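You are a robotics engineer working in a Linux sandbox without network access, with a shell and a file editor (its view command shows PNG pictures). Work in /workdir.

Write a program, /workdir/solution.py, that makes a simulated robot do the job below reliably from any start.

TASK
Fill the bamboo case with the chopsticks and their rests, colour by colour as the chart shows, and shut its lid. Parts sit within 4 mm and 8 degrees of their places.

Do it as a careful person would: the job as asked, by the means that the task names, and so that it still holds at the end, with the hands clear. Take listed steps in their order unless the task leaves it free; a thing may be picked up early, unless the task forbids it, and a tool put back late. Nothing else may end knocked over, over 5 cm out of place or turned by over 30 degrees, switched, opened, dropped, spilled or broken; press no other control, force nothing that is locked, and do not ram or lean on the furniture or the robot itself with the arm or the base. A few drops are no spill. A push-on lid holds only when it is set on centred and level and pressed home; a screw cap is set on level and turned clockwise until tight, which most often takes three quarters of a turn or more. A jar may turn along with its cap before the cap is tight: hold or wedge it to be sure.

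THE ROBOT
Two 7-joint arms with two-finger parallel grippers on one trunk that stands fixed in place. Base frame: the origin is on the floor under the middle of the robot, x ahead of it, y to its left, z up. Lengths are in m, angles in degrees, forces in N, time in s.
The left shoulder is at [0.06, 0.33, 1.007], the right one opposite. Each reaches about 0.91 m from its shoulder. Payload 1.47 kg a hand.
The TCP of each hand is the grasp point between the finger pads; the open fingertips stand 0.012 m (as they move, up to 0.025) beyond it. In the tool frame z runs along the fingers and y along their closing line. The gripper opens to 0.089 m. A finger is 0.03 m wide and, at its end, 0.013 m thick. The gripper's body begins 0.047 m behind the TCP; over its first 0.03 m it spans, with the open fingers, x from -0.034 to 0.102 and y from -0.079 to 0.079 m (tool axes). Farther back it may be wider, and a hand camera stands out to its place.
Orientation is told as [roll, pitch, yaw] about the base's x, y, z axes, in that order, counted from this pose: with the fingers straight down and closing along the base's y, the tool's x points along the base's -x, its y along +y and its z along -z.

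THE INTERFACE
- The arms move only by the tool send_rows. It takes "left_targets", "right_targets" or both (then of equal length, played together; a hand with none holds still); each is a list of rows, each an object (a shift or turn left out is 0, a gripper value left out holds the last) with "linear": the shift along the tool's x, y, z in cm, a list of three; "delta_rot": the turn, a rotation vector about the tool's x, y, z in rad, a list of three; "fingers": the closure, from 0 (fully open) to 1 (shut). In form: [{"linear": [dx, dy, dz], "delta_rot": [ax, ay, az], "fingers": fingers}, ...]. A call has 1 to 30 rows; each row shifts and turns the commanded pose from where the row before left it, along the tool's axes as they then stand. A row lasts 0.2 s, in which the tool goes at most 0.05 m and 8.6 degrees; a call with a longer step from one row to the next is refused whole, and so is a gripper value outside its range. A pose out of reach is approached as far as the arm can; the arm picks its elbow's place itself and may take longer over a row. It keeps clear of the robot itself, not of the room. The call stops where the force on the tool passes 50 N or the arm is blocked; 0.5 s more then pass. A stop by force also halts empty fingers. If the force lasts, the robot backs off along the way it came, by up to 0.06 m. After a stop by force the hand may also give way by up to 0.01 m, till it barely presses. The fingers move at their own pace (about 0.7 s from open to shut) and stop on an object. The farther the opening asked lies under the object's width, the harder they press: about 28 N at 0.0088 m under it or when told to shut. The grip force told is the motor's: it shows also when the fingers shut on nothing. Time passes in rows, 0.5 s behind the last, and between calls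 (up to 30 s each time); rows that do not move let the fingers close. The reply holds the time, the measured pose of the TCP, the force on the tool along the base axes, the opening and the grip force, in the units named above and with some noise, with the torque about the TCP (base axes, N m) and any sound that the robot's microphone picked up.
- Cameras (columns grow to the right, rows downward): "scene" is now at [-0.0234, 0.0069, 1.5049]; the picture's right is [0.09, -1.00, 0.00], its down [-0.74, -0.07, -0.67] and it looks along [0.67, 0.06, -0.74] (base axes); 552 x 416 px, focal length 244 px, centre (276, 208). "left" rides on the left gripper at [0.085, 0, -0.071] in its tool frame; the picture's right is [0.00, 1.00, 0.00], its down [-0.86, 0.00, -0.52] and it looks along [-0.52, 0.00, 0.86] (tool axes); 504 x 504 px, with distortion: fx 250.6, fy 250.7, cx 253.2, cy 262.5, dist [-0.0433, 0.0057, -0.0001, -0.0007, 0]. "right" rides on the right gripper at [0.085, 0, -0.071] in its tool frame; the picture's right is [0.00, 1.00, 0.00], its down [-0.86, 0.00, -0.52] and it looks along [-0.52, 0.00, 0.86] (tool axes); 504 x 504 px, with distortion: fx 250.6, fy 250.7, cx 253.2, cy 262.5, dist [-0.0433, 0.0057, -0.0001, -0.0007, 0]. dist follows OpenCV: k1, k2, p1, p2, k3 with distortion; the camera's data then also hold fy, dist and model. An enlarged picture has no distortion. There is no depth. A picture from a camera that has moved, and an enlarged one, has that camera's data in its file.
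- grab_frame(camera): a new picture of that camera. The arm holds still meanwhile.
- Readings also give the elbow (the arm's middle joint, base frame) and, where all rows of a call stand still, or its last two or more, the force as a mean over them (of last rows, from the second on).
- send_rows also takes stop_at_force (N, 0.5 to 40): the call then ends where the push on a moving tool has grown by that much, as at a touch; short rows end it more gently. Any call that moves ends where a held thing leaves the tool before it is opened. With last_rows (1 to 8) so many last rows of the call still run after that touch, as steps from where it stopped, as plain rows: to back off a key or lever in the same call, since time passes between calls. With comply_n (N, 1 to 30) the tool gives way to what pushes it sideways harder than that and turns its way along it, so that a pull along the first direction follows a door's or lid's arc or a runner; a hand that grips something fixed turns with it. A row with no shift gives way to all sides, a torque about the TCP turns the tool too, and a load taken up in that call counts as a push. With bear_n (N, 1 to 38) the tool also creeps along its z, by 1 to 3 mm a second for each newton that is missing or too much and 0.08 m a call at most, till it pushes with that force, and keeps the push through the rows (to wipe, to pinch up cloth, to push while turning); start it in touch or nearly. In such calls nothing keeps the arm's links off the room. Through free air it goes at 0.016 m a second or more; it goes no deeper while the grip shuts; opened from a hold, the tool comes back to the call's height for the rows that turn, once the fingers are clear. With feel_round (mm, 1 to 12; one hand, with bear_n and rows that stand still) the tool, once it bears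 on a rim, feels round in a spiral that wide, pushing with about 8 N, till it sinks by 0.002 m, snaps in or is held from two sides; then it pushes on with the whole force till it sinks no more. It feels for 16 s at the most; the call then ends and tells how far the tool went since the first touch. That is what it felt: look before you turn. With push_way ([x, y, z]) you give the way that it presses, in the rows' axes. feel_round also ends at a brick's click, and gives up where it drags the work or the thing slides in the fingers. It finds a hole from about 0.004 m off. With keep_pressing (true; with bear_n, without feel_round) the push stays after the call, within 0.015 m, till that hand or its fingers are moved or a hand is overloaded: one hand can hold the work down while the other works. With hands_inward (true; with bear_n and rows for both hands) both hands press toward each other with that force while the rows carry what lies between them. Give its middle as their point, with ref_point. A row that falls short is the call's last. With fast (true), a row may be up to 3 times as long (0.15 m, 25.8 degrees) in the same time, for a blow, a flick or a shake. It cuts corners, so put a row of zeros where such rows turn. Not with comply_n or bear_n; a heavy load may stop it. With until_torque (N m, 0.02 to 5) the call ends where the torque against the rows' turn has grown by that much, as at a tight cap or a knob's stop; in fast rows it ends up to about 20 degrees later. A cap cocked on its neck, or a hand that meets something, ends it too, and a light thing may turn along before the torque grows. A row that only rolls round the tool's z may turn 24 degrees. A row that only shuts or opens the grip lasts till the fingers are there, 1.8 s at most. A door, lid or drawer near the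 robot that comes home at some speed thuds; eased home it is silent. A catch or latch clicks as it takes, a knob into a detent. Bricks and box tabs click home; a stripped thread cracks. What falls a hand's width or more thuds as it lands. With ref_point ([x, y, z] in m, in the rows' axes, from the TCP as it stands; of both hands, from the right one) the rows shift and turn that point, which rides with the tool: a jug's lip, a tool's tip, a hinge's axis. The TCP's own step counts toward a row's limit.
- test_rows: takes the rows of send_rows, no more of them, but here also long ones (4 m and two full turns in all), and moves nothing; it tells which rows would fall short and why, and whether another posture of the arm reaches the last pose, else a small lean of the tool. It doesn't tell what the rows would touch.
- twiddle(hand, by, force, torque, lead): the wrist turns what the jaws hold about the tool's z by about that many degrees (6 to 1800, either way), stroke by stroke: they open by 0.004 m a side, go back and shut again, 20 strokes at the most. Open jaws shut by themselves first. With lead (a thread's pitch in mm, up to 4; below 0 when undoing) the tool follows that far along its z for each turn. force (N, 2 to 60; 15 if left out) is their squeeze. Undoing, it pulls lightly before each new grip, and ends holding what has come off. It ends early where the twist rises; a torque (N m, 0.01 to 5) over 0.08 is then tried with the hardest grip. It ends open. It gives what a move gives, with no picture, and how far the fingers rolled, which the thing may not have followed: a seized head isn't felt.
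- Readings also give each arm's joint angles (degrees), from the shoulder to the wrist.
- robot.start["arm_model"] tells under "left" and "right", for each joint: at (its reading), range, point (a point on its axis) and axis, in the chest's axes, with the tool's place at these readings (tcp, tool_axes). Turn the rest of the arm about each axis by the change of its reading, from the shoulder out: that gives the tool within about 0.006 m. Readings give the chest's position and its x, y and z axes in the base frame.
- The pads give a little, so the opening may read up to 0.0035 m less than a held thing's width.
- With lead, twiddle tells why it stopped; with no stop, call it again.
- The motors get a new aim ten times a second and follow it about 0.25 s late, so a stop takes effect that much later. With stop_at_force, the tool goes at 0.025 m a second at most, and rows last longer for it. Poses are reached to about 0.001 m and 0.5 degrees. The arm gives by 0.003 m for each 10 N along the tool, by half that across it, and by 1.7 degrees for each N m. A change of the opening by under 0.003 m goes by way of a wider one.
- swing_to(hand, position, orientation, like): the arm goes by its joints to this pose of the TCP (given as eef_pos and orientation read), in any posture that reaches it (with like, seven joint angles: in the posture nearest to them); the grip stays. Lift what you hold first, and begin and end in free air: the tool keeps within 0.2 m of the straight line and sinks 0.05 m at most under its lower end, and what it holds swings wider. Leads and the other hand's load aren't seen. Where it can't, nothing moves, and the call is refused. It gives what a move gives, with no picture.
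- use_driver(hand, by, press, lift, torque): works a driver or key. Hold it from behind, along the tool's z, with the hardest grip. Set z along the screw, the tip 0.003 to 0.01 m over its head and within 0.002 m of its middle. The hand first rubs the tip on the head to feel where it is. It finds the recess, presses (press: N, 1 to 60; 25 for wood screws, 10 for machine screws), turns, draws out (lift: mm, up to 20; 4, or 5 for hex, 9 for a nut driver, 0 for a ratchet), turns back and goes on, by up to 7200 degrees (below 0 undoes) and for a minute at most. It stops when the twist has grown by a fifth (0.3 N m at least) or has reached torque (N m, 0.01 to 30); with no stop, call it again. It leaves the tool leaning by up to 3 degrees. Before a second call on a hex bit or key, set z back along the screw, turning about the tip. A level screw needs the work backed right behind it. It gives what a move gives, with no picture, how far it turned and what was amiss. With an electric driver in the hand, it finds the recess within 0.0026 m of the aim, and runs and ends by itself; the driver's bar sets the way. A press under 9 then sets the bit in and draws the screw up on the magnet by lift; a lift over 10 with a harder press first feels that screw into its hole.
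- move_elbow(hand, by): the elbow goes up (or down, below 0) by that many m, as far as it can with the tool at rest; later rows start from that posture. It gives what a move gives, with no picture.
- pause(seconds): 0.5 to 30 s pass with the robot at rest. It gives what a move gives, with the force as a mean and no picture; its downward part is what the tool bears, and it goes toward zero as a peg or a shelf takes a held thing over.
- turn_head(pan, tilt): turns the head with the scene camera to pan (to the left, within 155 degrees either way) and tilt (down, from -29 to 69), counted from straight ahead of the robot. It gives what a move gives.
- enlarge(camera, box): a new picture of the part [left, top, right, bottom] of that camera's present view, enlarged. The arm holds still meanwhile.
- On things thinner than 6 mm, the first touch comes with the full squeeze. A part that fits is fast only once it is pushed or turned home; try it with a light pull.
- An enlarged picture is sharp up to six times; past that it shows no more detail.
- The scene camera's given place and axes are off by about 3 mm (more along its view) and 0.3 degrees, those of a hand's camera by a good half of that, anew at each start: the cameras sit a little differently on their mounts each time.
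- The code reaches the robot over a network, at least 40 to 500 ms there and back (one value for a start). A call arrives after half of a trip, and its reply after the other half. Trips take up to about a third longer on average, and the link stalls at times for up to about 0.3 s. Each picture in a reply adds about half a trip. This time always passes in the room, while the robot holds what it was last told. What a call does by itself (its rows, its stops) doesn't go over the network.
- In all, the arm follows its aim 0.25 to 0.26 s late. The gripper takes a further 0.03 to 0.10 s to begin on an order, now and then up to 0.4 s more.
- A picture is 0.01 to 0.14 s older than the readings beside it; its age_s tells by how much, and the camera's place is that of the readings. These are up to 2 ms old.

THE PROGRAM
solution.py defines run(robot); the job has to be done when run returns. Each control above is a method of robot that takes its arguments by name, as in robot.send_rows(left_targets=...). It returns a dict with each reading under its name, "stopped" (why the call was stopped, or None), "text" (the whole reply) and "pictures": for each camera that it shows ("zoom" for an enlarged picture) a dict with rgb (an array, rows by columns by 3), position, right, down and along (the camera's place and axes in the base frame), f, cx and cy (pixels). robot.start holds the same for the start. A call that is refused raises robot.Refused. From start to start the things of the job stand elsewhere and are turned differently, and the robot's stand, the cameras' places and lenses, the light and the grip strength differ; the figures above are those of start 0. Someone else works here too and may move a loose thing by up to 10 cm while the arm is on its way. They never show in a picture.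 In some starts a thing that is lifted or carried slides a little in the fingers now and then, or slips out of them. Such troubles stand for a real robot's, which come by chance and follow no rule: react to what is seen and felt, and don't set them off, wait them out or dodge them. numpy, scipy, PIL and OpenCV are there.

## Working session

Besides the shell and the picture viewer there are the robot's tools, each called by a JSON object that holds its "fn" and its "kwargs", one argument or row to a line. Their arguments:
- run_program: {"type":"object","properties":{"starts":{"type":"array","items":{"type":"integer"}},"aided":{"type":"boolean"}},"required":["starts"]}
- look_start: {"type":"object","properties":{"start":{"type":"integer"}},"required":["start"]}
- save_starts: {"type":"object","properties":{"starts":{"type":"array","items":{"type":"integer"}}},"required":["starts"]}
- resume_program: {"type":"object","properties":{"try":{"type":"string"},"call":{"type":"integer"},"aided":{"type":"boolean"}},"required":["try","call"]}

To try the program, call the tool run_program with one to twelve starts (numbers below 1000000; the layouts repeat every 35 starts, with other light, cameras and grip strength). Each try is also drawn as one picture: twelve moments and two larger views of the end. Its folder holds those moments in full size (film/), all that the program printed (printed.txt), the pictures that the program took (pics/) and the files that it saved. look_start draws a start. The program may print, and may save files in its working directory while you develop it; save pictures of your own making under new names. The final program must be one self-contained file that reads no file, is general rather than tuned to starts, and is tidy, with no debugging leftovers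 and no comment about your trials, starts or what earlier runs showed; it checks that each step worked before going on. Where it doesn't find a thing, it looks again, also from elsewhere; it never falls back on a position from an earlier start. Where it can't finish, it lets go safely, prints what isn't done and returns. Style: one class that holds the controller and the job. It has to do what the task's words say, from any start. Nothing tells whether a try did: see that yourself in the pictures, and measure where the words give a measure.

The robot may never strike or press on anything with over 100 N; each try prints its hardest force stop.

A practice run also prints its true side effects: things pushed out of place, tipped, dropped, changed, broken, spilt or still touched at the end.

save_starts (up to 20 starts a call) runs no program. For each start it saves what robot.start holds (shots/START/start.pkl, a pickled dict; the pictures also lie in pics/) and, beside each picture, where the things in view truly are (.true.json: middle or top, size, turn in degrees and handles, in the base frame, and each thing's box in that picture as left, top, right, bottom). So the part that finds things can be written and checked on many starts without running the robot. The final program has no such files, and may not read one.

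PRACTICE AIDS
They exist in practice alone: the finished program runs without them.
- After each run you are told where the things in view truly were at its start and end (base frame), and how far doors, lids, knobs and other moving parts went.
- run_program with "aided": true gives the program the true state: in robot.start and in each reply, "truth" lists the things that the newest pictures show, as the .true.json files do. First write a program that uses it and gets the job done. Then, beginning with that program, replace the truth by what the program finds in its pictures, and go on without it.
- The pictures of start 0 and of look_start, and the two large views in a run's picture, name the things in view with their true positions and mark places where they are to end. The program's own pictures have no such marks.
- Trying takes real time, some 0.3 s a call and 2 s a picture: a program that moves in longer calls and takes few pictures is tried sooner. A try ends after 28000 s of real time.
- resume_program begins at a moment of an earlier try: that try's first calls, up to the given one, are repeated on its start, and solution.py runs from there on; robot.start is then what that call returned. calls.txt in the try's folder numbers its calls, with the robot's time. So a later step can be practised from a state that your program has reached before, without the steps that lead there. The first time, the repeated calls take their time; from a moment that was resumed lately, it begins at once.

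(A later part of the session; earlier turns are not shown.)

```bash
cd /workdir; cat src/c_plan.py src/d_act.py
```

```text
    # ------------------------------------------------------------------ choosing grips

    @staticmethod
    def load(part):
        """The held part as a thick segment in tool axes."""
        p, R = part.in_hand
        half, radius = (STICK_HALF, BUTT_RADIUS) if part.kind == "chopstick" else (0.016, 0.012)
        return p - half * R[:, 0], p + half * R[:, 0], radius

    def grips(self, part):
        """Ways to hold the part: the tool's pose in the part's axes, the width there, and a cost."""
        stick = part.kind == "chopstick"
        spots = (-0.045, -0.025, 0.0, 0.025, 0.045) if stick else (0.0,)
        grips = []
        for side, spot, pitch in product((0, 180), spots, (0, -10, 10, -20, 20, -30, 30)):
            R = turn("y", pitch) @ turn("z", side) @ FINGERS_DOWN
            slant = abs(np.sin(np.radians(pitch)))
            width = 2 * float(stick_radius(spot)) if stick else 2 * REST_HALF[1]
            centre = part.pose[0] + spot * part.pose[1][:, 0]
            depth = min(0.0038 + 0.003 * slant, max(centre[2] - self.ground([centre])[0] - 0.0008, 0.0015)) if stick else 0.0015
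            tips = np.array([spot + (0 if stick else -0.012 * R[0, 2]), 0, 0.014 * slant - depth])
            cost = (pitch / 18) ** 2 + (((spot - 0.01) / 0.045) ** 2 if stick else 0)
            grips.append(Record(pose=(tips - fingertip(width) * R[:, 2], R), width=width, cost=cost, name=(side, spot)))
        if not stick:
            grips += [self.end_grip(side, lean) for side, lean in product((90, -90), (0, -15, 15, -30, 30, -45, 45))]
        return sorted(grips, key=lambda grip: grip.cost)

    @staticmethod
    def end_grip(side, lean):
        """A grip on a rest's two ends. It serves on the open table alone."""
        R, width = turn("x", lean) @ turn("z", side) @ FINGERS_DOWN, 2 * REST_HALF[0]
        tips = (0.0145 * abs(np.sin(np.radians(lean))) - 0.006) * UP
        return Record(pose=(tips - fingertip(width) * R[:, 2], R), width=width, cost=4 + (lean / 30) ** 2, name="ends")

    @staticmethod
    def hand_pose(part_pose, grip, roll=0.0):
        (p, R), (q, S) = part_pose, grip.pose
        R = R @ turn("x", roll)
        return p + R @ q, R @ S

    @staticmethod
    def backed(pose, distance, rise=0.0):
        return pose[0] - distance * pose[1][:, 2] + rise * UP, pose[1]

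    def best_pick(self, hand, part, grip, balls):
        """The easiest way to take the part with this grip: a round stick may be taken at any roll."""
        best = None
        for roll in (0, -10, 10, -20, 20, -27, 27, -34, 34, -41, 41) if part.kind == "chopstick" else (0,):
            cost = (roll / 20) ** 2
            pose = self.hand_pose(part.pose, grip, roll)
            lifted = self.backed(pose, 0.0, 0.012)
            stations = [pose, lifted, self.backed(lifted, 0.04), self.backed(pose, 0.06)]
            arms = [self.posture(hand, station) for station in stations]
            if None in arms or (best and cost + arms[0].strain >= best.cost):
                continue
            for gap, price in ((0.010, 0.0), (0.006, 0.7), (0.0035, 2.5)):
                opening = grip.width + gap
                room = self.clearance(hand, pose, opening, balls)
                if room > 0.0008:
                    room = min([room] + [self.clearance(hand, station, opening, balls) for station in stations[1:]])
                total = cost + price + arms[0].strain + max(0, 0.003 - room) / 0.001
                if room > 0.0008 and (best is None or total < best.cost):
                    best = Record(roll=roll, opening=opening, cost=total)
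                if room > 0.003:
                    break
        return best

    def best_drop(self, hand, part, grip, seat, balls):
        """The gentlest way to let the part go at its seat: its roll there, and its height over the seat."""
        stick = part.kind == "chopstick"
        rolls = (0, -7, 7, -14, 14, -21, 21, -28, 28) if stick else (0, -4, 4, -8, 8, -11, 11)
        heights = (0.001, 0.0025, 0.004, 0.0055, 0.007) if stick else (0.0,)
        opening = grip.width + 0.0035
        best = None
        for flip, roll in product((0,) if stick else (0, 180), rolls):
            cost = (roll / (25 if stick else 4)) ** 2
            base = seat[0] + (0 if stick else REST_HALF[1] * abs(np.sin(np.radians(roll)))) * UP
            pose = self.hand_pose((base, seat[1] @ turn("z", flip)), grip, roll)
            arms = [self.posture(hand, station) for station in (pose, self.backed(pose, 0, 0.03), self.backed(pose, 0.05))]
            if None in arms:
                continue
            for height in heights:
                total = cost + arms[0].strain + height / 0.002
                if best and total >= best.cost:
                    break
                room = self.clearance(hand, self.backed(pose, 0, height), opening, balls)
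                total += max(0, 0.002 - room) / 0.0005
                if room > 0.0002 and (best is None or total < best.cost):
                    best = Record(pose=(base + height * UP, seat[1] @ turn("z", flip)), roll=roll, cost=total)
        return best

    def plan_transfer(self, part, seat, picks, enough=0.0):
        """The best plan, or the first that is good enough, to take the part to the seat with one hand.
        picks keeps what is known of the ways to take the part where it lies."""
        balls = self.obstacles(without=part)
        there = self.part_balls(part, seat)
        for other in self.parts:
            if other is not part and other.pose and cdist(there[:, :3], self.part_balls(other)[:, :3]).min() < 0.005:
                return None
        best = None
        for index, (grip, hand) in enumerate(product(self.grips(part), HANDS)):
            if best and best.cost < max(grip.cost + 0.5, enough):
                break
            if index not in picks:
                picks[index] = self.best_pick(hand, part, grip, balls)
            drop = picks[index] and self.best_drop(hand, part, grip, seat, balls)
            if drop:
                cost = grip.cost + picks[index].cost + drop.cost + 1.5 * part.failures[hand, grip.name]
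                if best is None or cost < best.cost:
                    best = Record(part=part, hand=hand, grip=grip, pick=picks[index], seat=seat, drop=drop, cost=cost)
        return best

    def plan_righting(self, part):
        """A plan that takes a toppled rest by its ends and gives it most of a quarter turn toward upright."""
        p, R = part.pose
        balls = self.obstacles(without=part)
        senses = {90: (-1,), 180: (-1, 1), 270: (1,)}[part.roll]
        for (swing, lean), sense, side, hand in product(((80, 40), (80, 25), (80, 55), (65, 20), (65, 45), (65, 5), (65, 60)),
                                                        senses, (90, -90), HANDS):
            grip, drop = self.end_grip(side, -sense * lean), Record(pose=(p + 0.004 * UP, R @ turn("x", sense * swing)), roll=0)
            pick = Record(roll=0, opening=grip.width + 0.008)
            poses = [self.backed(self.hand_pose(pose, grip), distance) for pose in (part.pose, drop.pose) for distance in (0, 0.06)]
            if all(self.posture(hand, pose) and self.clearance(hand, pose, pick.opening, balls) > 0.001 for pose in poses):
                return Record(part=part, hand=hand, grip=grip, pick=pick, seat=None, drop=drop, cost=9)
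        return None

    def stopovers(self, part):
        """Free places where a part may be set down on its way."""
        empty = [slot for slot in self.slots[::-1] if not slot.part]
        places = [self.seat(slot) for slot in empty if slot.kind == part.kind and not part.roll]
        if part.kind == "rest":
            floor = [self.from_case([u, slot.v, FLOOR + REST_HALF[2]]) for slot in empty if slot.kind == "rest" for u in (0.0, 0.06)]
            places = [(p, turn("z", yaw)) for p in self.vacated + floor for yaw in (0, 90, 45, 135)] + places
        return places + [pose for pose in self.racked if part.kind == "chopstick"]

    def plan_next(self, part, seat):
        """The next step that brings the part nearer to its seat: straight there, upright, or to a stopover."""
        def onward(picks, enough):
            return self.plan_righting(part) if part.roll else self.plan_transfer(part, seat, picks, enough)

        picks, here = {}, part.pose
        plan = onward(picks, 0.0)
        for stop in [] if plan else self.stopovers(part):
            first = self.plan_transfer(part, stop, picks, np.inf)
            part.pose = stop
            possible = first and onward({}, np.inf)
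            part.pose = here
            if possible:
                return self.plan_transfer(part, stop, picks)
        return plan

    def plan_room(self, part, slot):
        """A small slide of the case over free table after which the part can be brought to its slot, or None."""
        p, R = here = self.case
        seated = [slot.part for slot in self.slots]
        things = np.vstack(self.fixtures + [self.part_balls(other) for other in self.parts if other.pose and other not in seated])
        for way in (0, -1, 0), (1, -1, 0), (-1, -1, 0), (1, 0, 0), (-1, 0, 0):
            shift = self.home + SLIDE * R @ unit(way) - p
            self.place_case((p + shift, R))
            ahead = (things[:, :3] - p) @ shift > 0
            gaps = box_distance(self.to_case(things[ahead, :3]), *CASE_BOX)
            possible = np.linalg.norm(shift) > 0.01 and gaps.min(initial=1) > 0.015 and self.plan_next(part, self.seat(slot))
            self.place_case(here)
            if possible:
                return shift
        return None

    def seat(self, slot):
        place = (STICK_U, slot.v, STICK_Z) if slot.kind == "chopstick" else (POCKET_U, slot.v, FLOOR + REST_HALF[2])
        return self.from_case(place), self.case[1]

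    # ------------------------------------------------------------------ taking and putting down

    def examine(self, hand, part, poses, opening=None):
        """Looks at the part from the poses and notes how it lies. Tells whether it is where it was thought to be."""
        (p, R), roll = part.pose, part.roll
        pictures = [self.snap(hand) for pose in poses if pose is not None and self.travel(hand, pose, opening)][::-1]
        if not pictures:
            return False
        if self.in_case(p) and not self.track_case(pictures[::-1]):
            self.regain_case()
            return False
        result = self.fit_part(part, pictures, part.pose, roll, (0.007,) + FINE)
        if result.share < 0.75:
            result = max(result, self.best_stance(part, pictures, part.pose), key=lambda result: result.share)
        newest = self.match(pictures[:1], partial(self.part_outline, part, result.roll), result.pose)
        log('    examine', part.colour, part.kind, '%.2f %.2f' % (result.share, newest), result.roll, np.round(1000 * (result.pose[0] - p) @ R, 1), np.round(np.degrees(rotvec(R.T @ result.pose[1])), 1), self.err(part, result.pose))
        if result.share > 0.55 and newest > 0.3:
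            part.pose, part.roll = result.pose, result.roll
        elif not any(self.spot_part(part, some, p, 0.15, 0.65) for some in (pictures, pictures[:1])):
            part.mirages.append((p, R))
            return False
        return part.roll == roll and np.linalg.norm(part.pose[0] - p) < 0.006 and abs(part.pose[1][:, 0] @ R[:, 0]) > 0.99

    def aside(self, hand, part, hover, opening):
        """A pose beside the hover from which the part is well seen at another angle."""
        (p, R), balls = hover, self.obstacles()
        back = -0.04 if part.kind == "chopstick" and part.pose[1][:, 0] @ R[:, 0] < 0 else 0.0
        for x, y, z in [(x, side * y, z) for y, z in ((0.06, -0.025), (0.04, -0.04), (0.06, 0.0)) for x in (back, 0.0)
                        for side in sorted((-1, 1), key=lambda side: -side * R[2, 1])] + [(-0.05, 0, -0.03), (0.04, 0, -0.04), (0, 0, -0.06)]:
            pose = p + R @ [x, y, z], R
            if self.clearance(hand, pose, opening, balls) > 0.008:
                return pose
        return None

    def holds(self, hand):
        return self.opening(hand) > 0.002

    def take(self, plan):
        """Looks closely at the part, grips it and lifts it. Tells whether the hand holds it."""
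        part, hand, grip, opening = plan.part, plan.hand, plan.grip, plan.pick.opening
        hover = self.backed(self.hand_pose(part.pose, grip, plan.pick.roll), 0.05)
        part.failures[hand, grip.name] += 1
        facing = part.pose[1][:, 0]
        if not self.examine(hand, part, [self.aside(hand, part, hover, opening), hover], opening):
            return False
        if part.pose[1][:, 0] @ facing < 0 or np.linalg.norm(self.aim[hand][0] - hover[0]) > 0.01:
            return False
        pose = self.hand_pose(part.pose, grip, plan.pick.roll)
        pose = self.backed(pose, 0.0, max(0.0, 0.0003 - self.headroom(pose, grip.width)))
        short = self.creep(hand, pose, -pose[1][:, 2], touch=5)
        width = self.set_fingers(hand, 0.0) if short < 0.004 else 0.0
        log('    gripped %.4f of %.4f' % (width, grip.width), self.reading[hand + '_contact_force'])
        if abs(width - grip.width) < 0.0035 + 0.1 * grip.width and self.holds(hand):
            p, R = self.pose(hand)
            S = R.T @ part.pose[1] @ turn("x", plan.pick.roll)
            if grip.name != "ends":
                S = cv2.Rodrigues(np.cross(S[:, 0], unit(S[:, 0] * [1, 0, 1])))[0] @ S
            part.in_hand = R.T @ (part.pose[0] - p) * [1, 0, 1], S
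            plan.origin, self.held[hand] = self.aim[hand], part
            lifted = self.backed(self.aim[hand], 0.0, 0.012)
            self.move(hand, [lifted, self.backed(lifted, 0.02), self.backed(lifted, 0.04)], step=0.007)
            log('    lifted', self.opening(hand), self.reading[hand + '_contact_force'])
            if self.holds(hand):
                self.note_vacancy(part)
                return True
        self.let_go(hand, opening)
        return False

    def note_vacancy(self, part):
        if not self.in_case(part.pose[0]):
            if part.kind == "rest":
                self.vacated.append(part.pose[0])
            elif self.is_racked(part):
                self.racked.append(part.pose)

    def is_racked(self, part):
        p, R = part.pose
        return part.kind == "chopstick" and abs(p[2] - self.table - STICK_Z) < 0.004 and abs(R[2, 0]) < 0.02

    def let_go(self, hand, opening):
        self.held[hand] = None
        self.set_fingers(hand, opening)
        self.move(hand, [self.backed(self.aim[hand], 0.05)], step=0.012)

    def carried(self, hand):
        """The pose of the part in this hand."""
        (p, R), (q, S) = self.pose(hand), self.held[hand].in_hand
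        return p + R @ q, R @ S

    def lower(self, hand, goal, height):
        """Lowers the held part into the case, to the hand's goal at which the part has this height."""
        (p, R), along = goal, self.case[1][:, 0]
        if self.held[hand].kind == "chopstick":
            # The butt dips under the rim and is drawn to the end wall, so that the point clears the divider.
            dipped = p + (self.table + STICK_DIP - height) * UP
            self.creep(hand, (dipped - 0.0015 * along, R), UP, touch=8, stages=(0.01,))
            self.move(hand, [(dipped + 0.0017 * along, R), (p + 0.0008 * along, R)], step=0.002, touch=8)
            log('    lowered', np.round(1000 * (self.pose(hand)[0] - p) @ self.case[1], 1), self.reading[hand + '_contact_force'], bool(self.reading['stopped']))
            return
        for offset in POCKET_TRIES:
            if self.creep(hand, (p + self.case[1] @ offset, R), UP, touch=3, stages=(0.009,)) < 0.002 or not self.holds(hand):
                return

    def put(self, plan):
        """Carries the part to its seat and lets it go there. Tells whether it came so far."""
        part, hand, drop = plan.part, plan.hand, plan.drop
        in_case, origin = self.in_case(drop.pose[0]), part.pose
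        anchor = self.to_case(drop.pose[0]), self.case[1].T @ drop.pose[1]

        def goal(rise=0.0):
            p, R = (self.from_case(anchor[0]), self.case[1] @ anchor[1]) if in_case else drop.pose
            R = R @ turn("x", drop.roll) @ part.in_hand[1].T
            return p - R @ part.in_hand[0] + rise * UP, R

        for _ in range(4):
            if not self.travel(hand, goal(0.03)) or not self.holds(hand):
                break
            part.pose = self.carried(hand)
            if not in_case:
                self.creep(hand, goal(), UP, touch=3, stages=(0.012,))
                break
            if not self.track_case([self.snap(hand)]):
                self.regain_case()
            elif np.linalg.norm(goal(0.03)[0] - self.aim[hand][0]) < 0.008:
                self.move(hand, [goal(0.022)], step=0.01)
                self.lower(hand, goal(), drop.pose[0][2])
                break
        arrived = np.linalg.norm(self.pose(hand)[0] - goal()[0]) < 0.015
        if arrived:
            p, R = self.carried(hand)
            part.pose = np.r_[p[:2], (plan.seat or origin)[0][2]], level_axes(R[:, 0])
            self.let_go(hand, plan.grip.width + 0.0035)
        elif self.holds(hand):
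            part.pose = origin
            self.put_back(plan)
        else:
            log('    SLIPPED')
            part.pose = self.held[hand] = None
        return arrived

    def put_back(self, plan):
        """Sets a part that can't be delivered down where it was taken."""
        hand, pose = plan.hand, plan.origin
        log('    PUT BACK')
        if self.travel(hand, self.backed(pose, 0.04, 0.012)):
            self.move(hand, [self.backed(pose, 0.0, 0.012), self.backed(pose, 0.0, 0.001)], step=0.01, touch=3)
            self.let_go(hand, plan.pick.opening)
        else:
            self.set_down(hand)

    def set_down(self, hand):
        """Lowers what the hand holds till it touches, and lets it go."""
        part = self.held[hand]
        if self.holds(hand):
            self.glide(hand, (self.table - self.carried(hand)[0][2]) * UP, touch=3)
        part.pose = None
        self.let_go(hand, self.opening(hand) + 0.006)

    def slide_case(self, shift):
        """Takes the case by its front wall and draws it over the table."""
        balls = self.obstacles()
        balls = balls[~((abs(self.to_case(balls[:, :3])[:, 1] + HALF_V - WALL / 2) < 0.004) & (balls[:, 2] < self.table + RIM))]
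        for u, pitch, side, hand in product((0.0, 0.03, 0.06), (0, -20, 20), (0, 180), HANDS):
            R = self.case[1] @ turn("y", pitch) @ turn("z", side) @ FINGERS_DOWN
            pose = self.from_case([u, WALL / 2 - HALF_V, RIM - 0.007]) - fingertip(WALL) * R[:, 2], R
            arms = [self.posture(hand, station) for station in (pose, (pose[0] + shift, R))]
            if None not in arms and max(arm.strain for arm in arms) < 0.5 and self.clearance(hand, pose, 0.014, balls) > 0.001:
                if not self.travel(hand, self.backed(pose, 0.05), opening=0.014):
                    continue
                if self.creep(hand, pose, -R[:, 2], touch=5) < 0.003 and self.set_fingers(hand, 0.0) > 0.002:
                    start = self.pose(hand)[0]
                    self.glide(hand, shift, step=0.004, touch=25)
                    log('    slid', np.round(1000 * (self.pose(hand)[0] - start), 1), self.reading[hand + '_contact_force'])
                    self.place_case((self.case[0] + (self.pose(hand)[0] - start) * [1, 1, 0], self.case[1]))
                self.let_go(hand, 0.014)
                self.regain_case()
                return
```

```bash
cd /workdir; cat src/e_lid.py src/f_see.py
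```

```text
    # ------------------------------------------------------------------ the lid

    def straddle(self, way, degrees, slant, skew, reach):
        """The hand's pose and opening with a side edge of the lid loosely between its fingers."""
        origin = self.from_case(self.lid_point(way.side * HALF_U, way.radius, LID_THICK / 2, degrees))
        inward, radial, normal = (self.case[1] @ v for v in (
            [-way.side, 0, 0], turn("x", -degrees) @ [0, -1, 0], turn("x", -degrees) @ UP))
        c, s = np.cos(np.radians(slant)), np.sin(np.radians(slant))
        opening = (LID_THICK + 0.008 + reach * abs(s) / c) / c
        y, ahead = s * inward + c * normal, c * inward - s * normal
        z = np.cos(np.radians(skew)) * ahead - np.sin(np.radians(skew)) * radial
        x = np.cross(y, z)
        corner = origin + (reach + opening / 2 * abs(s)) * inward - reach * s / c / 2 * normal
        p = corner - fingertip(opening) * z - 0.0155 * np.tanh(20 * x @ ahead) * x
        return (p, np.stack([way.facing * x, way.facing * y, z], 1)), opening

    def lid_stations(self, way):
        """Lid angle, hand pose and opening, from the open lid to just short of shut."""
        stations = []
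        last = np.degrees((0.003 + LID_REACH / np.cos(np.radians(WEDGE)) / np.sin(np.radians(WEDGE))) / way.radius)
        for degrees in np.linspace(self.lid_angle, last, 30):
            t = np.clip((LID_OPEN - degrees) / 95, 0, 1)
            slant, skew = way.slant + t * (WEDGE - way.slant), way.skew + t * (way.last_skew - way.skew)
            stations.append((degrees, *self.straddle(way, degrees, slant, skew, LID_REACH)))
        return stations

    def lid_ways(self):
        balls = self.obstacles(lid=False)
        ways = []
        for hand, side, facing, radius, slant, skew, last_skew in product(
                HANDS, (-1, 1), (-1, 1), (0.18, 0.14), (0, -25, -40, -55), (0, 25, 50), (0, -30, 30)):
            way = Record(hand=hand, side=side, facing=facing, radius=radius, slant=slant, skew=skew, last_skew=last_skew)
            first = self.straddle(way, self.lid_angle, slant, skew, LID_REACH)[0]
            if self.posture(hand, first) is None:
                continue
            stations = self.lid_stations(way)[::-3]
            arms = [self.posture(hand, pose) for _, pose, _ in stations] + [self.posture(hand, self.backed(first, 0.04))]
            if None not in arms:
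                way.cost = max(arm.strain for arm in arms) + (slant / 50) ** 2 + (skew / 60) ** 2 + (last_skew / 40) ** 2 + (0.18 - radius) / 0.06
                ways.append(way)
        for way in sorted(ways, key=lambda way: way.cost):
            stations = self.lid_stations(way)
            if all(self.clearance(way.hand, pose, opening, balls) > 0.001 for _, pose, opening in stations):
                yield way, stations

    def lower_lid(self, way, stations):
        """Leads the lid down between the fingers, then draws the lower finger from under it."""
        hand, (_, first, opening) = way.hand, stations[0]
        log('lid', way)
        if not self.travel(hand, self.backed(first, 0.045), opening):
            return
        free = self.move(hand, [first], step=0.01, touch=4)
        log('  in', self.reading['stopped'], self.reading[hand + '_contact_force'])
        for k in range(1, len(stations), 3):
            if free:
                _, poses, openings = zip(*stations[k:k + 3])
                free = self.move(hand, poses, step=0.01, opening=max(openings), touch=10)
                log('  arc %.0f' % stations[k][0], np.round(1000 * (self.pose(hand)[0] - poses[-1][0]), 1), self.reading['stopped'], self.reading[hand + '_contact_force'], self.opening(hand))
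        if free:
            out = self.case[1] @ [way.side * np.sin(np.radians(WEDGE)), 0, -np.cos(np.radians(WEDGE))]
            self.glide(hand, 0.014 * out, step=0.0005, touch=5)
            log('  out', self.reading['stopped'], self.reading[hand + '_contact_force'])
        self.move(hand, [self.backed(self.aim[hand], 0.06)], step=0.01)
        self.lid_angle = 0.0 if free else self.lid_angle

    def sees_lid_shut(self):
        """Whether the scene camera shows the lid lying on the rim. The case may have given way a little."""
        for hand in HANDS:
            self.park(hand)
        scene = [self.overview()]
        pose = self.fit(scene, self.lid_outline, self.lid_pose(0.0), (0.01, 0.01, 0, 0.05, 0, 0.05), COARSE[1:] + FINE)
        log('  shut?', '%.2f' % self.match(scene, self.lid_outline, pose), np.round(1000 * self.to_case(pose[0]), 1), np.round(np.degrees(rotvec(self.case[1].T @ pose[1])), 1))
        return self.match(scene, self.lid_outline, pose) > 0.65 and angle_between(pose[1], level_axes(pose[1][:, 0])) < LID_SHUT

    def shut_lid(self):
        for attempt in range(4):
            choice = next(islice(self.lid_ways(), attempt, None), None) if self.lid_angle > 20 else None
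            if choice is None:
                break
            self.lower_lid(*choice)
            if self.sees_lid_shut():
                return
            self.lid_angle = LID_OPEN
            self.regain_case()
        if self.lid_angle > LID_SHUT:
            raise RuntimeError("the lid won't shut")

    # ------------------------------------------------------------------ pictures

    def picture(self, camera, data):
        """A picture with its camera's data and, for each pixel, how like wood and each colour it is."""
        rgb = cv2.GaussianBlur(np.asarray(data["rgb"], np.float32), (0, 0), 0.6)
        r, g, b = np.moveaxis(np.log(rgb + 6), 2, 0)
        grey = (2 - (abs(r - g - 0.03) + abs(g - b - 0.03)) / 0.22).clip(0, 1)
        like = {"wood": r - b, "black": 0.6 * grey * ((np.median(g[::4, ::4]) - g).clip(0) + (r - b + 0.1).clip(0, 0.2)),
                "red": (r - g - 0.6 * abs(g - b) - 0.15).clip(0), "yellow": (g - b - 1.2 * abs(r - g) - 0.17).clip(0),
                "green": 1.5 * (g - np.maximum(r, b) - 0.02).clip(0), "blue": 1.5 * (b - np.maximum(r, g) - 0.13).clip(0)}
        return Record(camera=camera, rgb=rgb, like=like, light=0.12 * (r + g + b), eye=np.array(data["position"], float),
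                      axes=np.array([data["right"], data["down"], data["along"]], float).T,
                      focal=np.array([data["f"], data.get("fy", data["f"])]), centre=np.array([data["cx"], data["cy"]]),
                      lens=data.get("dist", [0] * 5), hand=(self.pose(camera), self.opening(camera)) if camera in HANDS else None)

    def snap(self, camera):
        return self.picture(camera, self.robot.grab_frame(camera=camera)["pictures"][camera])

    def panorama(self, points=None):
        """The scene camera's picture, three times enlarged and made sharp round the points."""
        whole = self.robot.grab_frame(camera="scene")["pictures"]["scene"]
        size = np.array(np.shape(whole["rgb"])[1::-1])
        canvas = cv2.resize(np.float32(whole["rgb"]), None, fx=3, fy=3, interpolation=cv2.INTER_CUBIC)
        if points is not None:
            pixels, tile = self.project(self.picture("scene", whole), points), size // 3
            low, high = np.clip(pixels.min(0), 0, size - tile), np.clip(pixels.max(0) - tile, 0, size - tile)
            counts = np.ceil(np.maximum(high - low, 0) / (tile - 4)).astype(int) + 1
            for corner in product(*(np.linspace(a, b, n) if n > 1 else [(a + b) / 2] for a, b, n in zip(low, high, counts))):
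                box = [int(v) for v in (*corner, *(corner + tile))]
                zoom = self.robot.enlarge(camera="scene", box=box)["pictures"]["zoom"]
                scale = 3 * whole["f"] / zoom["f"]
                shift = [3 * whole[c] - scale * (zoom[c] - 0.5) - 0.5 for c in ("cx", "cy")]
                warp = np.column_stack([scale * np.eye(2), shift])
                left, top, right, bottom = 3 * np.array(box) + [2, 2, -2, -2]
                sharp = cv2.warpAffine(np.float32(zoom["rgb"]), warp, (right, bottom), flags=cv2.INTER_CUBIC,
                                       borderMode=cv2.BORDER_REPLICATE)[top:, left:]
                region = canvas[top:bottom, left:right]
                region[:] = sharp * np.median((region + 1) / (sharp.clip(0) + 1))
        return self.picture("scene", {**whole, "rgb": canvas.clip(0, 255), **{key: 3 * whole[key] for key in ("f", "cx", "cy")}})

    def station(self, picture):
        """The camera's place and axes, put right by what is known of its mount."""
        mount = self.mounts[picture.camera]
        return picture.eye + picture.axes @ mount[:3], picture.axes @ cv2.Rodrigues(mount[3:])[0]

    def project(self, picture, points):
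        eye, axes = self.station(picture)
        local = (np.asarray(points, float) - eye) @ axes
        x, y = np.moveaxis(local[..., :2] / np.maximum(local[..., 2:], 0.01), -1, 0).clip(-2, 2)
        k1, k2, p1, p2, k3 = picture.lens
        r2 = x * x + y * y
        gain = 1 + r2 * (k1 + r2 * (k2 + r2 * k3)) + 2 * (p1 * y + p2 * x)
        return picture.centre + picture.focal * np.stack([x * gain + p2 * r2, y * gain + p1 * r2], -1)

    @staticmethod
    def sample(image, pixels):
        at = np.float32(pixels - 0.5)
        return cv2.remap(image, at[..., 0], at[..., 1], cv2.INTER_LINEAR, borderMode=cv2.BORDER_REPLICATE)

    def in_sight(self, picture, points):
        """Which points lie in the picture, hidden neither by the case and its lid nor by the camera's own hand."""
        eye = self.station(picture)[0]
        pixels = self.project(picture, points)
        seen = ((pixels > 6) & (pixels < np.array(picture.rgb.shape[1::-1]) - 6)).all(1)
        seen &= np.linalg.norm(points - eye, axis=1) < 0.0025 * picture.focal[0]
        solids = [(self.case, CASE_BOXES), (self.lid_pose(self.lid_angle), LID_BOX)]
        if picture.hand:
            pose, opening = picture.hand
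            tip, pad = fingertip(opening), opening / 2 + 0.0007
            boxes = [[-0.036, 0.036, -0.07, 0.07, -0.1, -0.045]]
            for side in (-1, 1):
                boxes.append([-0.017, 0.017, *sorted((side * pad, side * (pad + 0.015))), tip - 0.06, tip + 0.001])
                boxes.append([-0.02, 0.02, *sorted((side * (pad + 0.004), side * (pad + 0.05))), -0.05, tip - 0.03])
            solids.append((pose, np.array(boxes)))
        for (p, R), boxes in solids:
            seen &= ~crosses((points - p) @ R, (eye - p) @ R, boxes)
        return seen

    # ------------------------------------------------------------------ outlines
    # An outline is a list of (points, tangents, outward directions, colour inside, half width) in the
    # thing's axes, as seen from an eye that is given in those axes. An edge has no width, a thin shaft has.

    def case_outline(self, eye):
        """The edges between the case's wood and its lining or the table, save where a part hides them."""
        balls = np.vstack([np.zeros((0, 4))] + [self.part_balls(part)[::2] for part in self.parts if part.pose])
        screens = self.to_case(balls[:, :3]) - eye
        u, v, bar = HALF_U - WALL, HALF_V - WALL, 0.003
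        ends = [DIVIDER_U + bar, RAILS_U[0] - bar, RAILS_U[0] + bar, RAILS_U[1] - bar, RAILS_U[1] + bar, u]
        rings = [(-HALF_U, HALF_U, -HALF_V, HALF_V, 1, 0.0, (RIM, RIM, None, RIM))]
        rings += [(ends[i], ends[i + 1], -v, v, -1, FLOOR, (RIM, right, RIM, left))
                  for i, left, right in ((0, DIVIDER_TOP, None), (2, None, None), (4, None, RIM))]
        rings += [(POCKET_U - POCKET_HALF[0], POCKET_U + POCKET_HALF[0], row - POCKET_HALF[1], row + POCKET_HALF[1],
                   -1, FLOOR, (POCKET_TOP,) * 4) for row in ROW_PITCH * np.arange(-2, 3)]
        outline = []
        for u0, u1, v0, v1, sense, foot, tops in rings:
            corners = np.array([(u0, v0, 0), (u1, v0, 0), (u1, v1, 0), (u0, v1, 0)])
            for a, b, top in zip(corners, np.roll(corners, -1, 0), tops):
                along = unit(b - a)
                outward = sense * np.cross(along, UP)
                height = foot if (eye - a) @ outward > 0 else top
                if height is not None:
                    points = line(a + 0.005 * along, b - 0.005 * along, 0.01) + height * UP
                    beside = (screens ** 2).sum(1) - (unit(points - eye) @ screens.T) ** 2
                    outline.append((points[(beside > (balls[:, 3] + 0.003) ** 2).all(1)], along, outward, "wood", 0.0))
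        return outline

    @staticmethod
    def lid_outline(eye):
        """From within: the three free edges. From without: those edges of the frame's face that look away."""
        outline, without = [], eye[2] > 0
        for inset, sense in ((0.0, 1), (LID_FRAME, -1))[:1 + without]:
            u, near, far = HALF_U - inset, -inset, inset - LID_LENGTH
            corners = np.array([(-u, near, 0), (-u, far, 0), (u, far, 0), (u, near, 0), (-u, near, 0)])
            for a, b in zip(corners, corners[1:4 + without]):
                outward = sense * np.cross(unit(b - a), UP)
                faces = (eye - a) @ outward > 0
                if not (faces and without):
                    points = line(a + 0.1 * (b - a), b - 0.1 * (b - a), 0.012) + LID_THICK * (faces or without) * UP
                    outline.append((points, b - a, outward, "wood", 0.0))
        return outline

    @staticmethod
    def rest_outline(colour, roll):
        """The border of the face that looks up: the glaze mirrors too much on the others."""
        a, half, h = REST_HALF - 0.0002
        t = np.linspace(-1, 1, 13)
        rims = [np.column_stack(np.broadcast_arrays(a * t, y, z)) @ turn("x", roll).T
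                for y in (-half, half) for z in (-h, h - SADDLE * (1 - t * t))]
        near, far = sorted(sorted(rims, key=lambda rim: -rim[0, 2])[:2], key=lambda rim: rim[0, 1])
        x, y, _ = np.eye(3)
        outline = [(rim[1:-1], rim[2:] - rim[:-2], side * y, colour, 0.0) for rim, side in ((near, -1), (far, 1))]
        return outline + [(np.linspace(near[i], far[i], 8)[1:-1], y, end * x, colour, 0.0) for i, end in ((0, -1), (-1, 1))]

    def part_outline(self, part, roll, eye):
        if part.kind == "rest":
            return self.rest_outline(part.colour, roll)
        x = np.array([1.0, 0.0, 0.0])
        toward = unit(eye * [0, 1, 1])
        across = np.cross(x, toward)
        shaft = line((0.004 - STICK_HALF) * x, (BAND_START - 0.004) * x, 0.005)
        band = line((BAND_START + 0.004) * x, (STICK_HALF - 0.004) * x, 0.005)
        spread = np.linspace(-0.3, 0.3, 3)[:, None] * across
        butt = STICK_HALF * x + BUTT_RADIUS * (spread + np.sign(STICK_HALF - eye[0]) * 0.8 * toward)
        outline = [(band + side * BUTT_RADIUS * across, x, side * across, part.colour, 0.0) for side in (-1, 1)]
        outline += [(shaft, x, across, "wood", stick_radius(shaft[:, :1])), (butt, across, x, part.colour, 0.0),
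                    (BAND_START * x + BUTT_RADIUS * (spread + toward), across, -x, part.colour, 0.0)]
        point_stands_out = part.pose and not self.in_case(part.pose[0])
        return outline + [(POINT_RADIUS * spread - STICK_HALF * x, across, -x, "wood", 0.0)] * bool(point_stands_out)

    # ------------------------------------------------------------------ fitting outlines to pictures

    def edges(self, picture, outline, pose, radius):
        """Seeks the picture's edges within the radius of the outline. Gives the points of the outline that
        are in sight, their image's gradient across the edge, and how many pixels off the edge lies (or nan)."""
        p, R = pose
        eye = self.station(picture)[0]
        pieces = outline((eye - p) @ R)
        local, tangents, outward, half = (np.vstack([np.broadcast_to(piece[i], piece[0].shape) for piece in pieces]) for i in (0, 1, 2, 4))
        colours = np.array([piece[3] for piece in pieces for _ in piece[0]])
        points = p + local @ R.T
        seen = self.in_sight(picture, points + 0.0015 * unit(eye - points))
        points, tangents, outward, colours = points[seen], tangents[seen] @ R.T, outward[seen] @ R.T, colours[seen]
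        if not seen.any():
            return Record(points=points, colours=colours, gradient=points, miss=np.zeros(0))
        pixels = self.project(picture, points)
        motion = (self.project(picture, points[:, None] + 1e-4 * np.eye(3)) - pixels[:, None]) / 1e-4
        along = unit(np.einsum("nk,nkj->nj", tangents, motion))
        normal = along[:, ::-1] * [1, -1]
        normal *= np.sign(np.einsum("nk,nkj,nj->n", outward, motion, normal))[:, None]
        gradient = np.einsum("nkj,nj->nk", motion, normal)
        steps = np.linspace(-1, 1, 41)
        scale = np.linalg.norm(gradient, axis=1, keepdims=True)
        offsets, half = np.maximum(radius * scale, 2.0) * steps, half[seen, :1] * scale

        def drop(image, span, shift=0.0):
            return sum(sign * self.sample(image, pixels[:, None] + (offsets + shift - sign * span)[..., None] * normal[:, None]
                                          + side * along[:, None]) for sign in (-1, 1) for side in (-1, 0, 1)) / 3

        gate = sum(drop(picture.like[colour], 2.0) * (colours == colour)[:, None] for colour in set(colours))
        gate = np.maximum(gate, drop(picture.light, 2.0) * (colours != "wood")[:, None])
        strength = np.linalg.norm(drop(picture.rgb, 0.8), axis=2) * np.clip((gate - 0.02) / 0.12, 0, 1)
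        strength *= np.clip(gate, 0.05, 1) ** (1 if radius > 0.002 else 0)
        if half.any():
            ridge = (drop(picture.like["wood"], 1.5, half) - drop(picture.like["wood"], 1.5, -half)).clip(0) / 2
            gate, strength = np.where(half > 0, ridge, gate), np.where(half > 0, 100 * ridge ** 2 + ridge * 10, strength)
        best = (np.sqrt(strength) * np.exp(-0.5 * steps ** 2)).argmax(1)[:, None]
        peak, at = (np.take_along_axis(values, best, 1) for values in (strength, offsets))
        weights = np.maximum(strength - 0.6 * peak, 0) * (abs(offsets - at) < 1.5) + 1e-9
        found = (np.take_along_axis(gate, best, 1) > 0.06) & (peak > 0.5) & (abs(steps[best]) < 1)
        miss = np.where(found[:, 0], (weights * offsets).sum(1) / weights.sum(1), np.nan)
        return Record(points=points, colours=colours, gradient=gradient, miss=miss)

    def fit(self, pictures, outline, pose, leeway, radii, calibrate=False):
        """Moves the pose, within its leeway (m and rad, own axes), till the outline lies on the pictures' edges.
        Each of the radii is a round that seeks the edges so far off. To calibrate, the mounts move too."""
        cameras = sorted(self.mounts) if calibrate else []
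        leeway = np.r_[leeway, [v for camera in cameras for v in MOUNT_LEEWAY]] + 1e-7
        total = np.r_[np.zeros(6), [v for camera in cameras for v in self.mounts[camera]]]
        for radius in radii:
            p, R = pose
            rows, misses, scales = [], [], []
            for picture in pictures:
                edges = self.edges(picture, outline, pose, radius)
                points, gradient, miss = edges.points, edges.gradient, edges.miss
                eye, axes = self.station(picture)
                row = [gradient @ R, np.cross(points - p, gradient) @ R]
                for camera in cameras:
                    row += [-(camera == picture.camera) * v @ axes for v in (gradient, np.cross(points - eye, gradient))]
                found = ~np.isnan(miss)
                rows.append(np.hstack(row)[found])
                misses.append(miss[found])
                scales.append(np.maximum(0.3 * radius * np.linalg.norm(gradient[found], axis=1), 0.5))
            J, miss, scale = np.vstack(rows) * leeway, np.concatenate(misses), np.concatenate(scales)
            step = np.zeros(len(leeway))
            for widen in (3, 2, 1, 1, 1):
                weight = 1 / ((widen * scale) ** 2 + (miss - J @ step) ** 2)
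                step = np.linalg.solve((J.T * weight) @ J + np.eye(len(step)), J.T @ (weight * miss) - total / leeway)
            step *= leeway
            total += step
            pose = p + R @ step[:3], R @ cv2.Rodrigues(step[3:6])[0]
            self.mounts.update(zip(cameras, total[6:].reshape(-1, 6).copy()))
        return pose

    def match(self, pictures, outline, pose, doubt=0.0):
        """The share of the outline that the pictures bear out, for the colour that fares worst.
        Where little of it is in sight, the share leans toward the doubt."""
        found = [self.edges(picture, outline, pose, 0.0015) for picture in pictures]
        good = np.concatenate([abs(edges.miss) < np.maximum(0.001 * np.linalg.norm(edges.gradient, axis=1), 1.0) for edges in found])
        groups = [np.concatenate([edges.colours == colour for edges in found]) for colour in {piece[3] for piece in outline(UP)}]
        return min((good[group].sum() + doubt * max(16 - group.sum(), 0)) / max(group.sum(), 16) for group in groups)

    def lid_pose(self, degrees):
        """The lid's axes: x along the hinge, y from the free edge to the hinge, z out of its outer face."""
        return self.from_case([0, HINGE_V, HINGE_Z]), self.case[1] @ turn("x", -degrees)
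```

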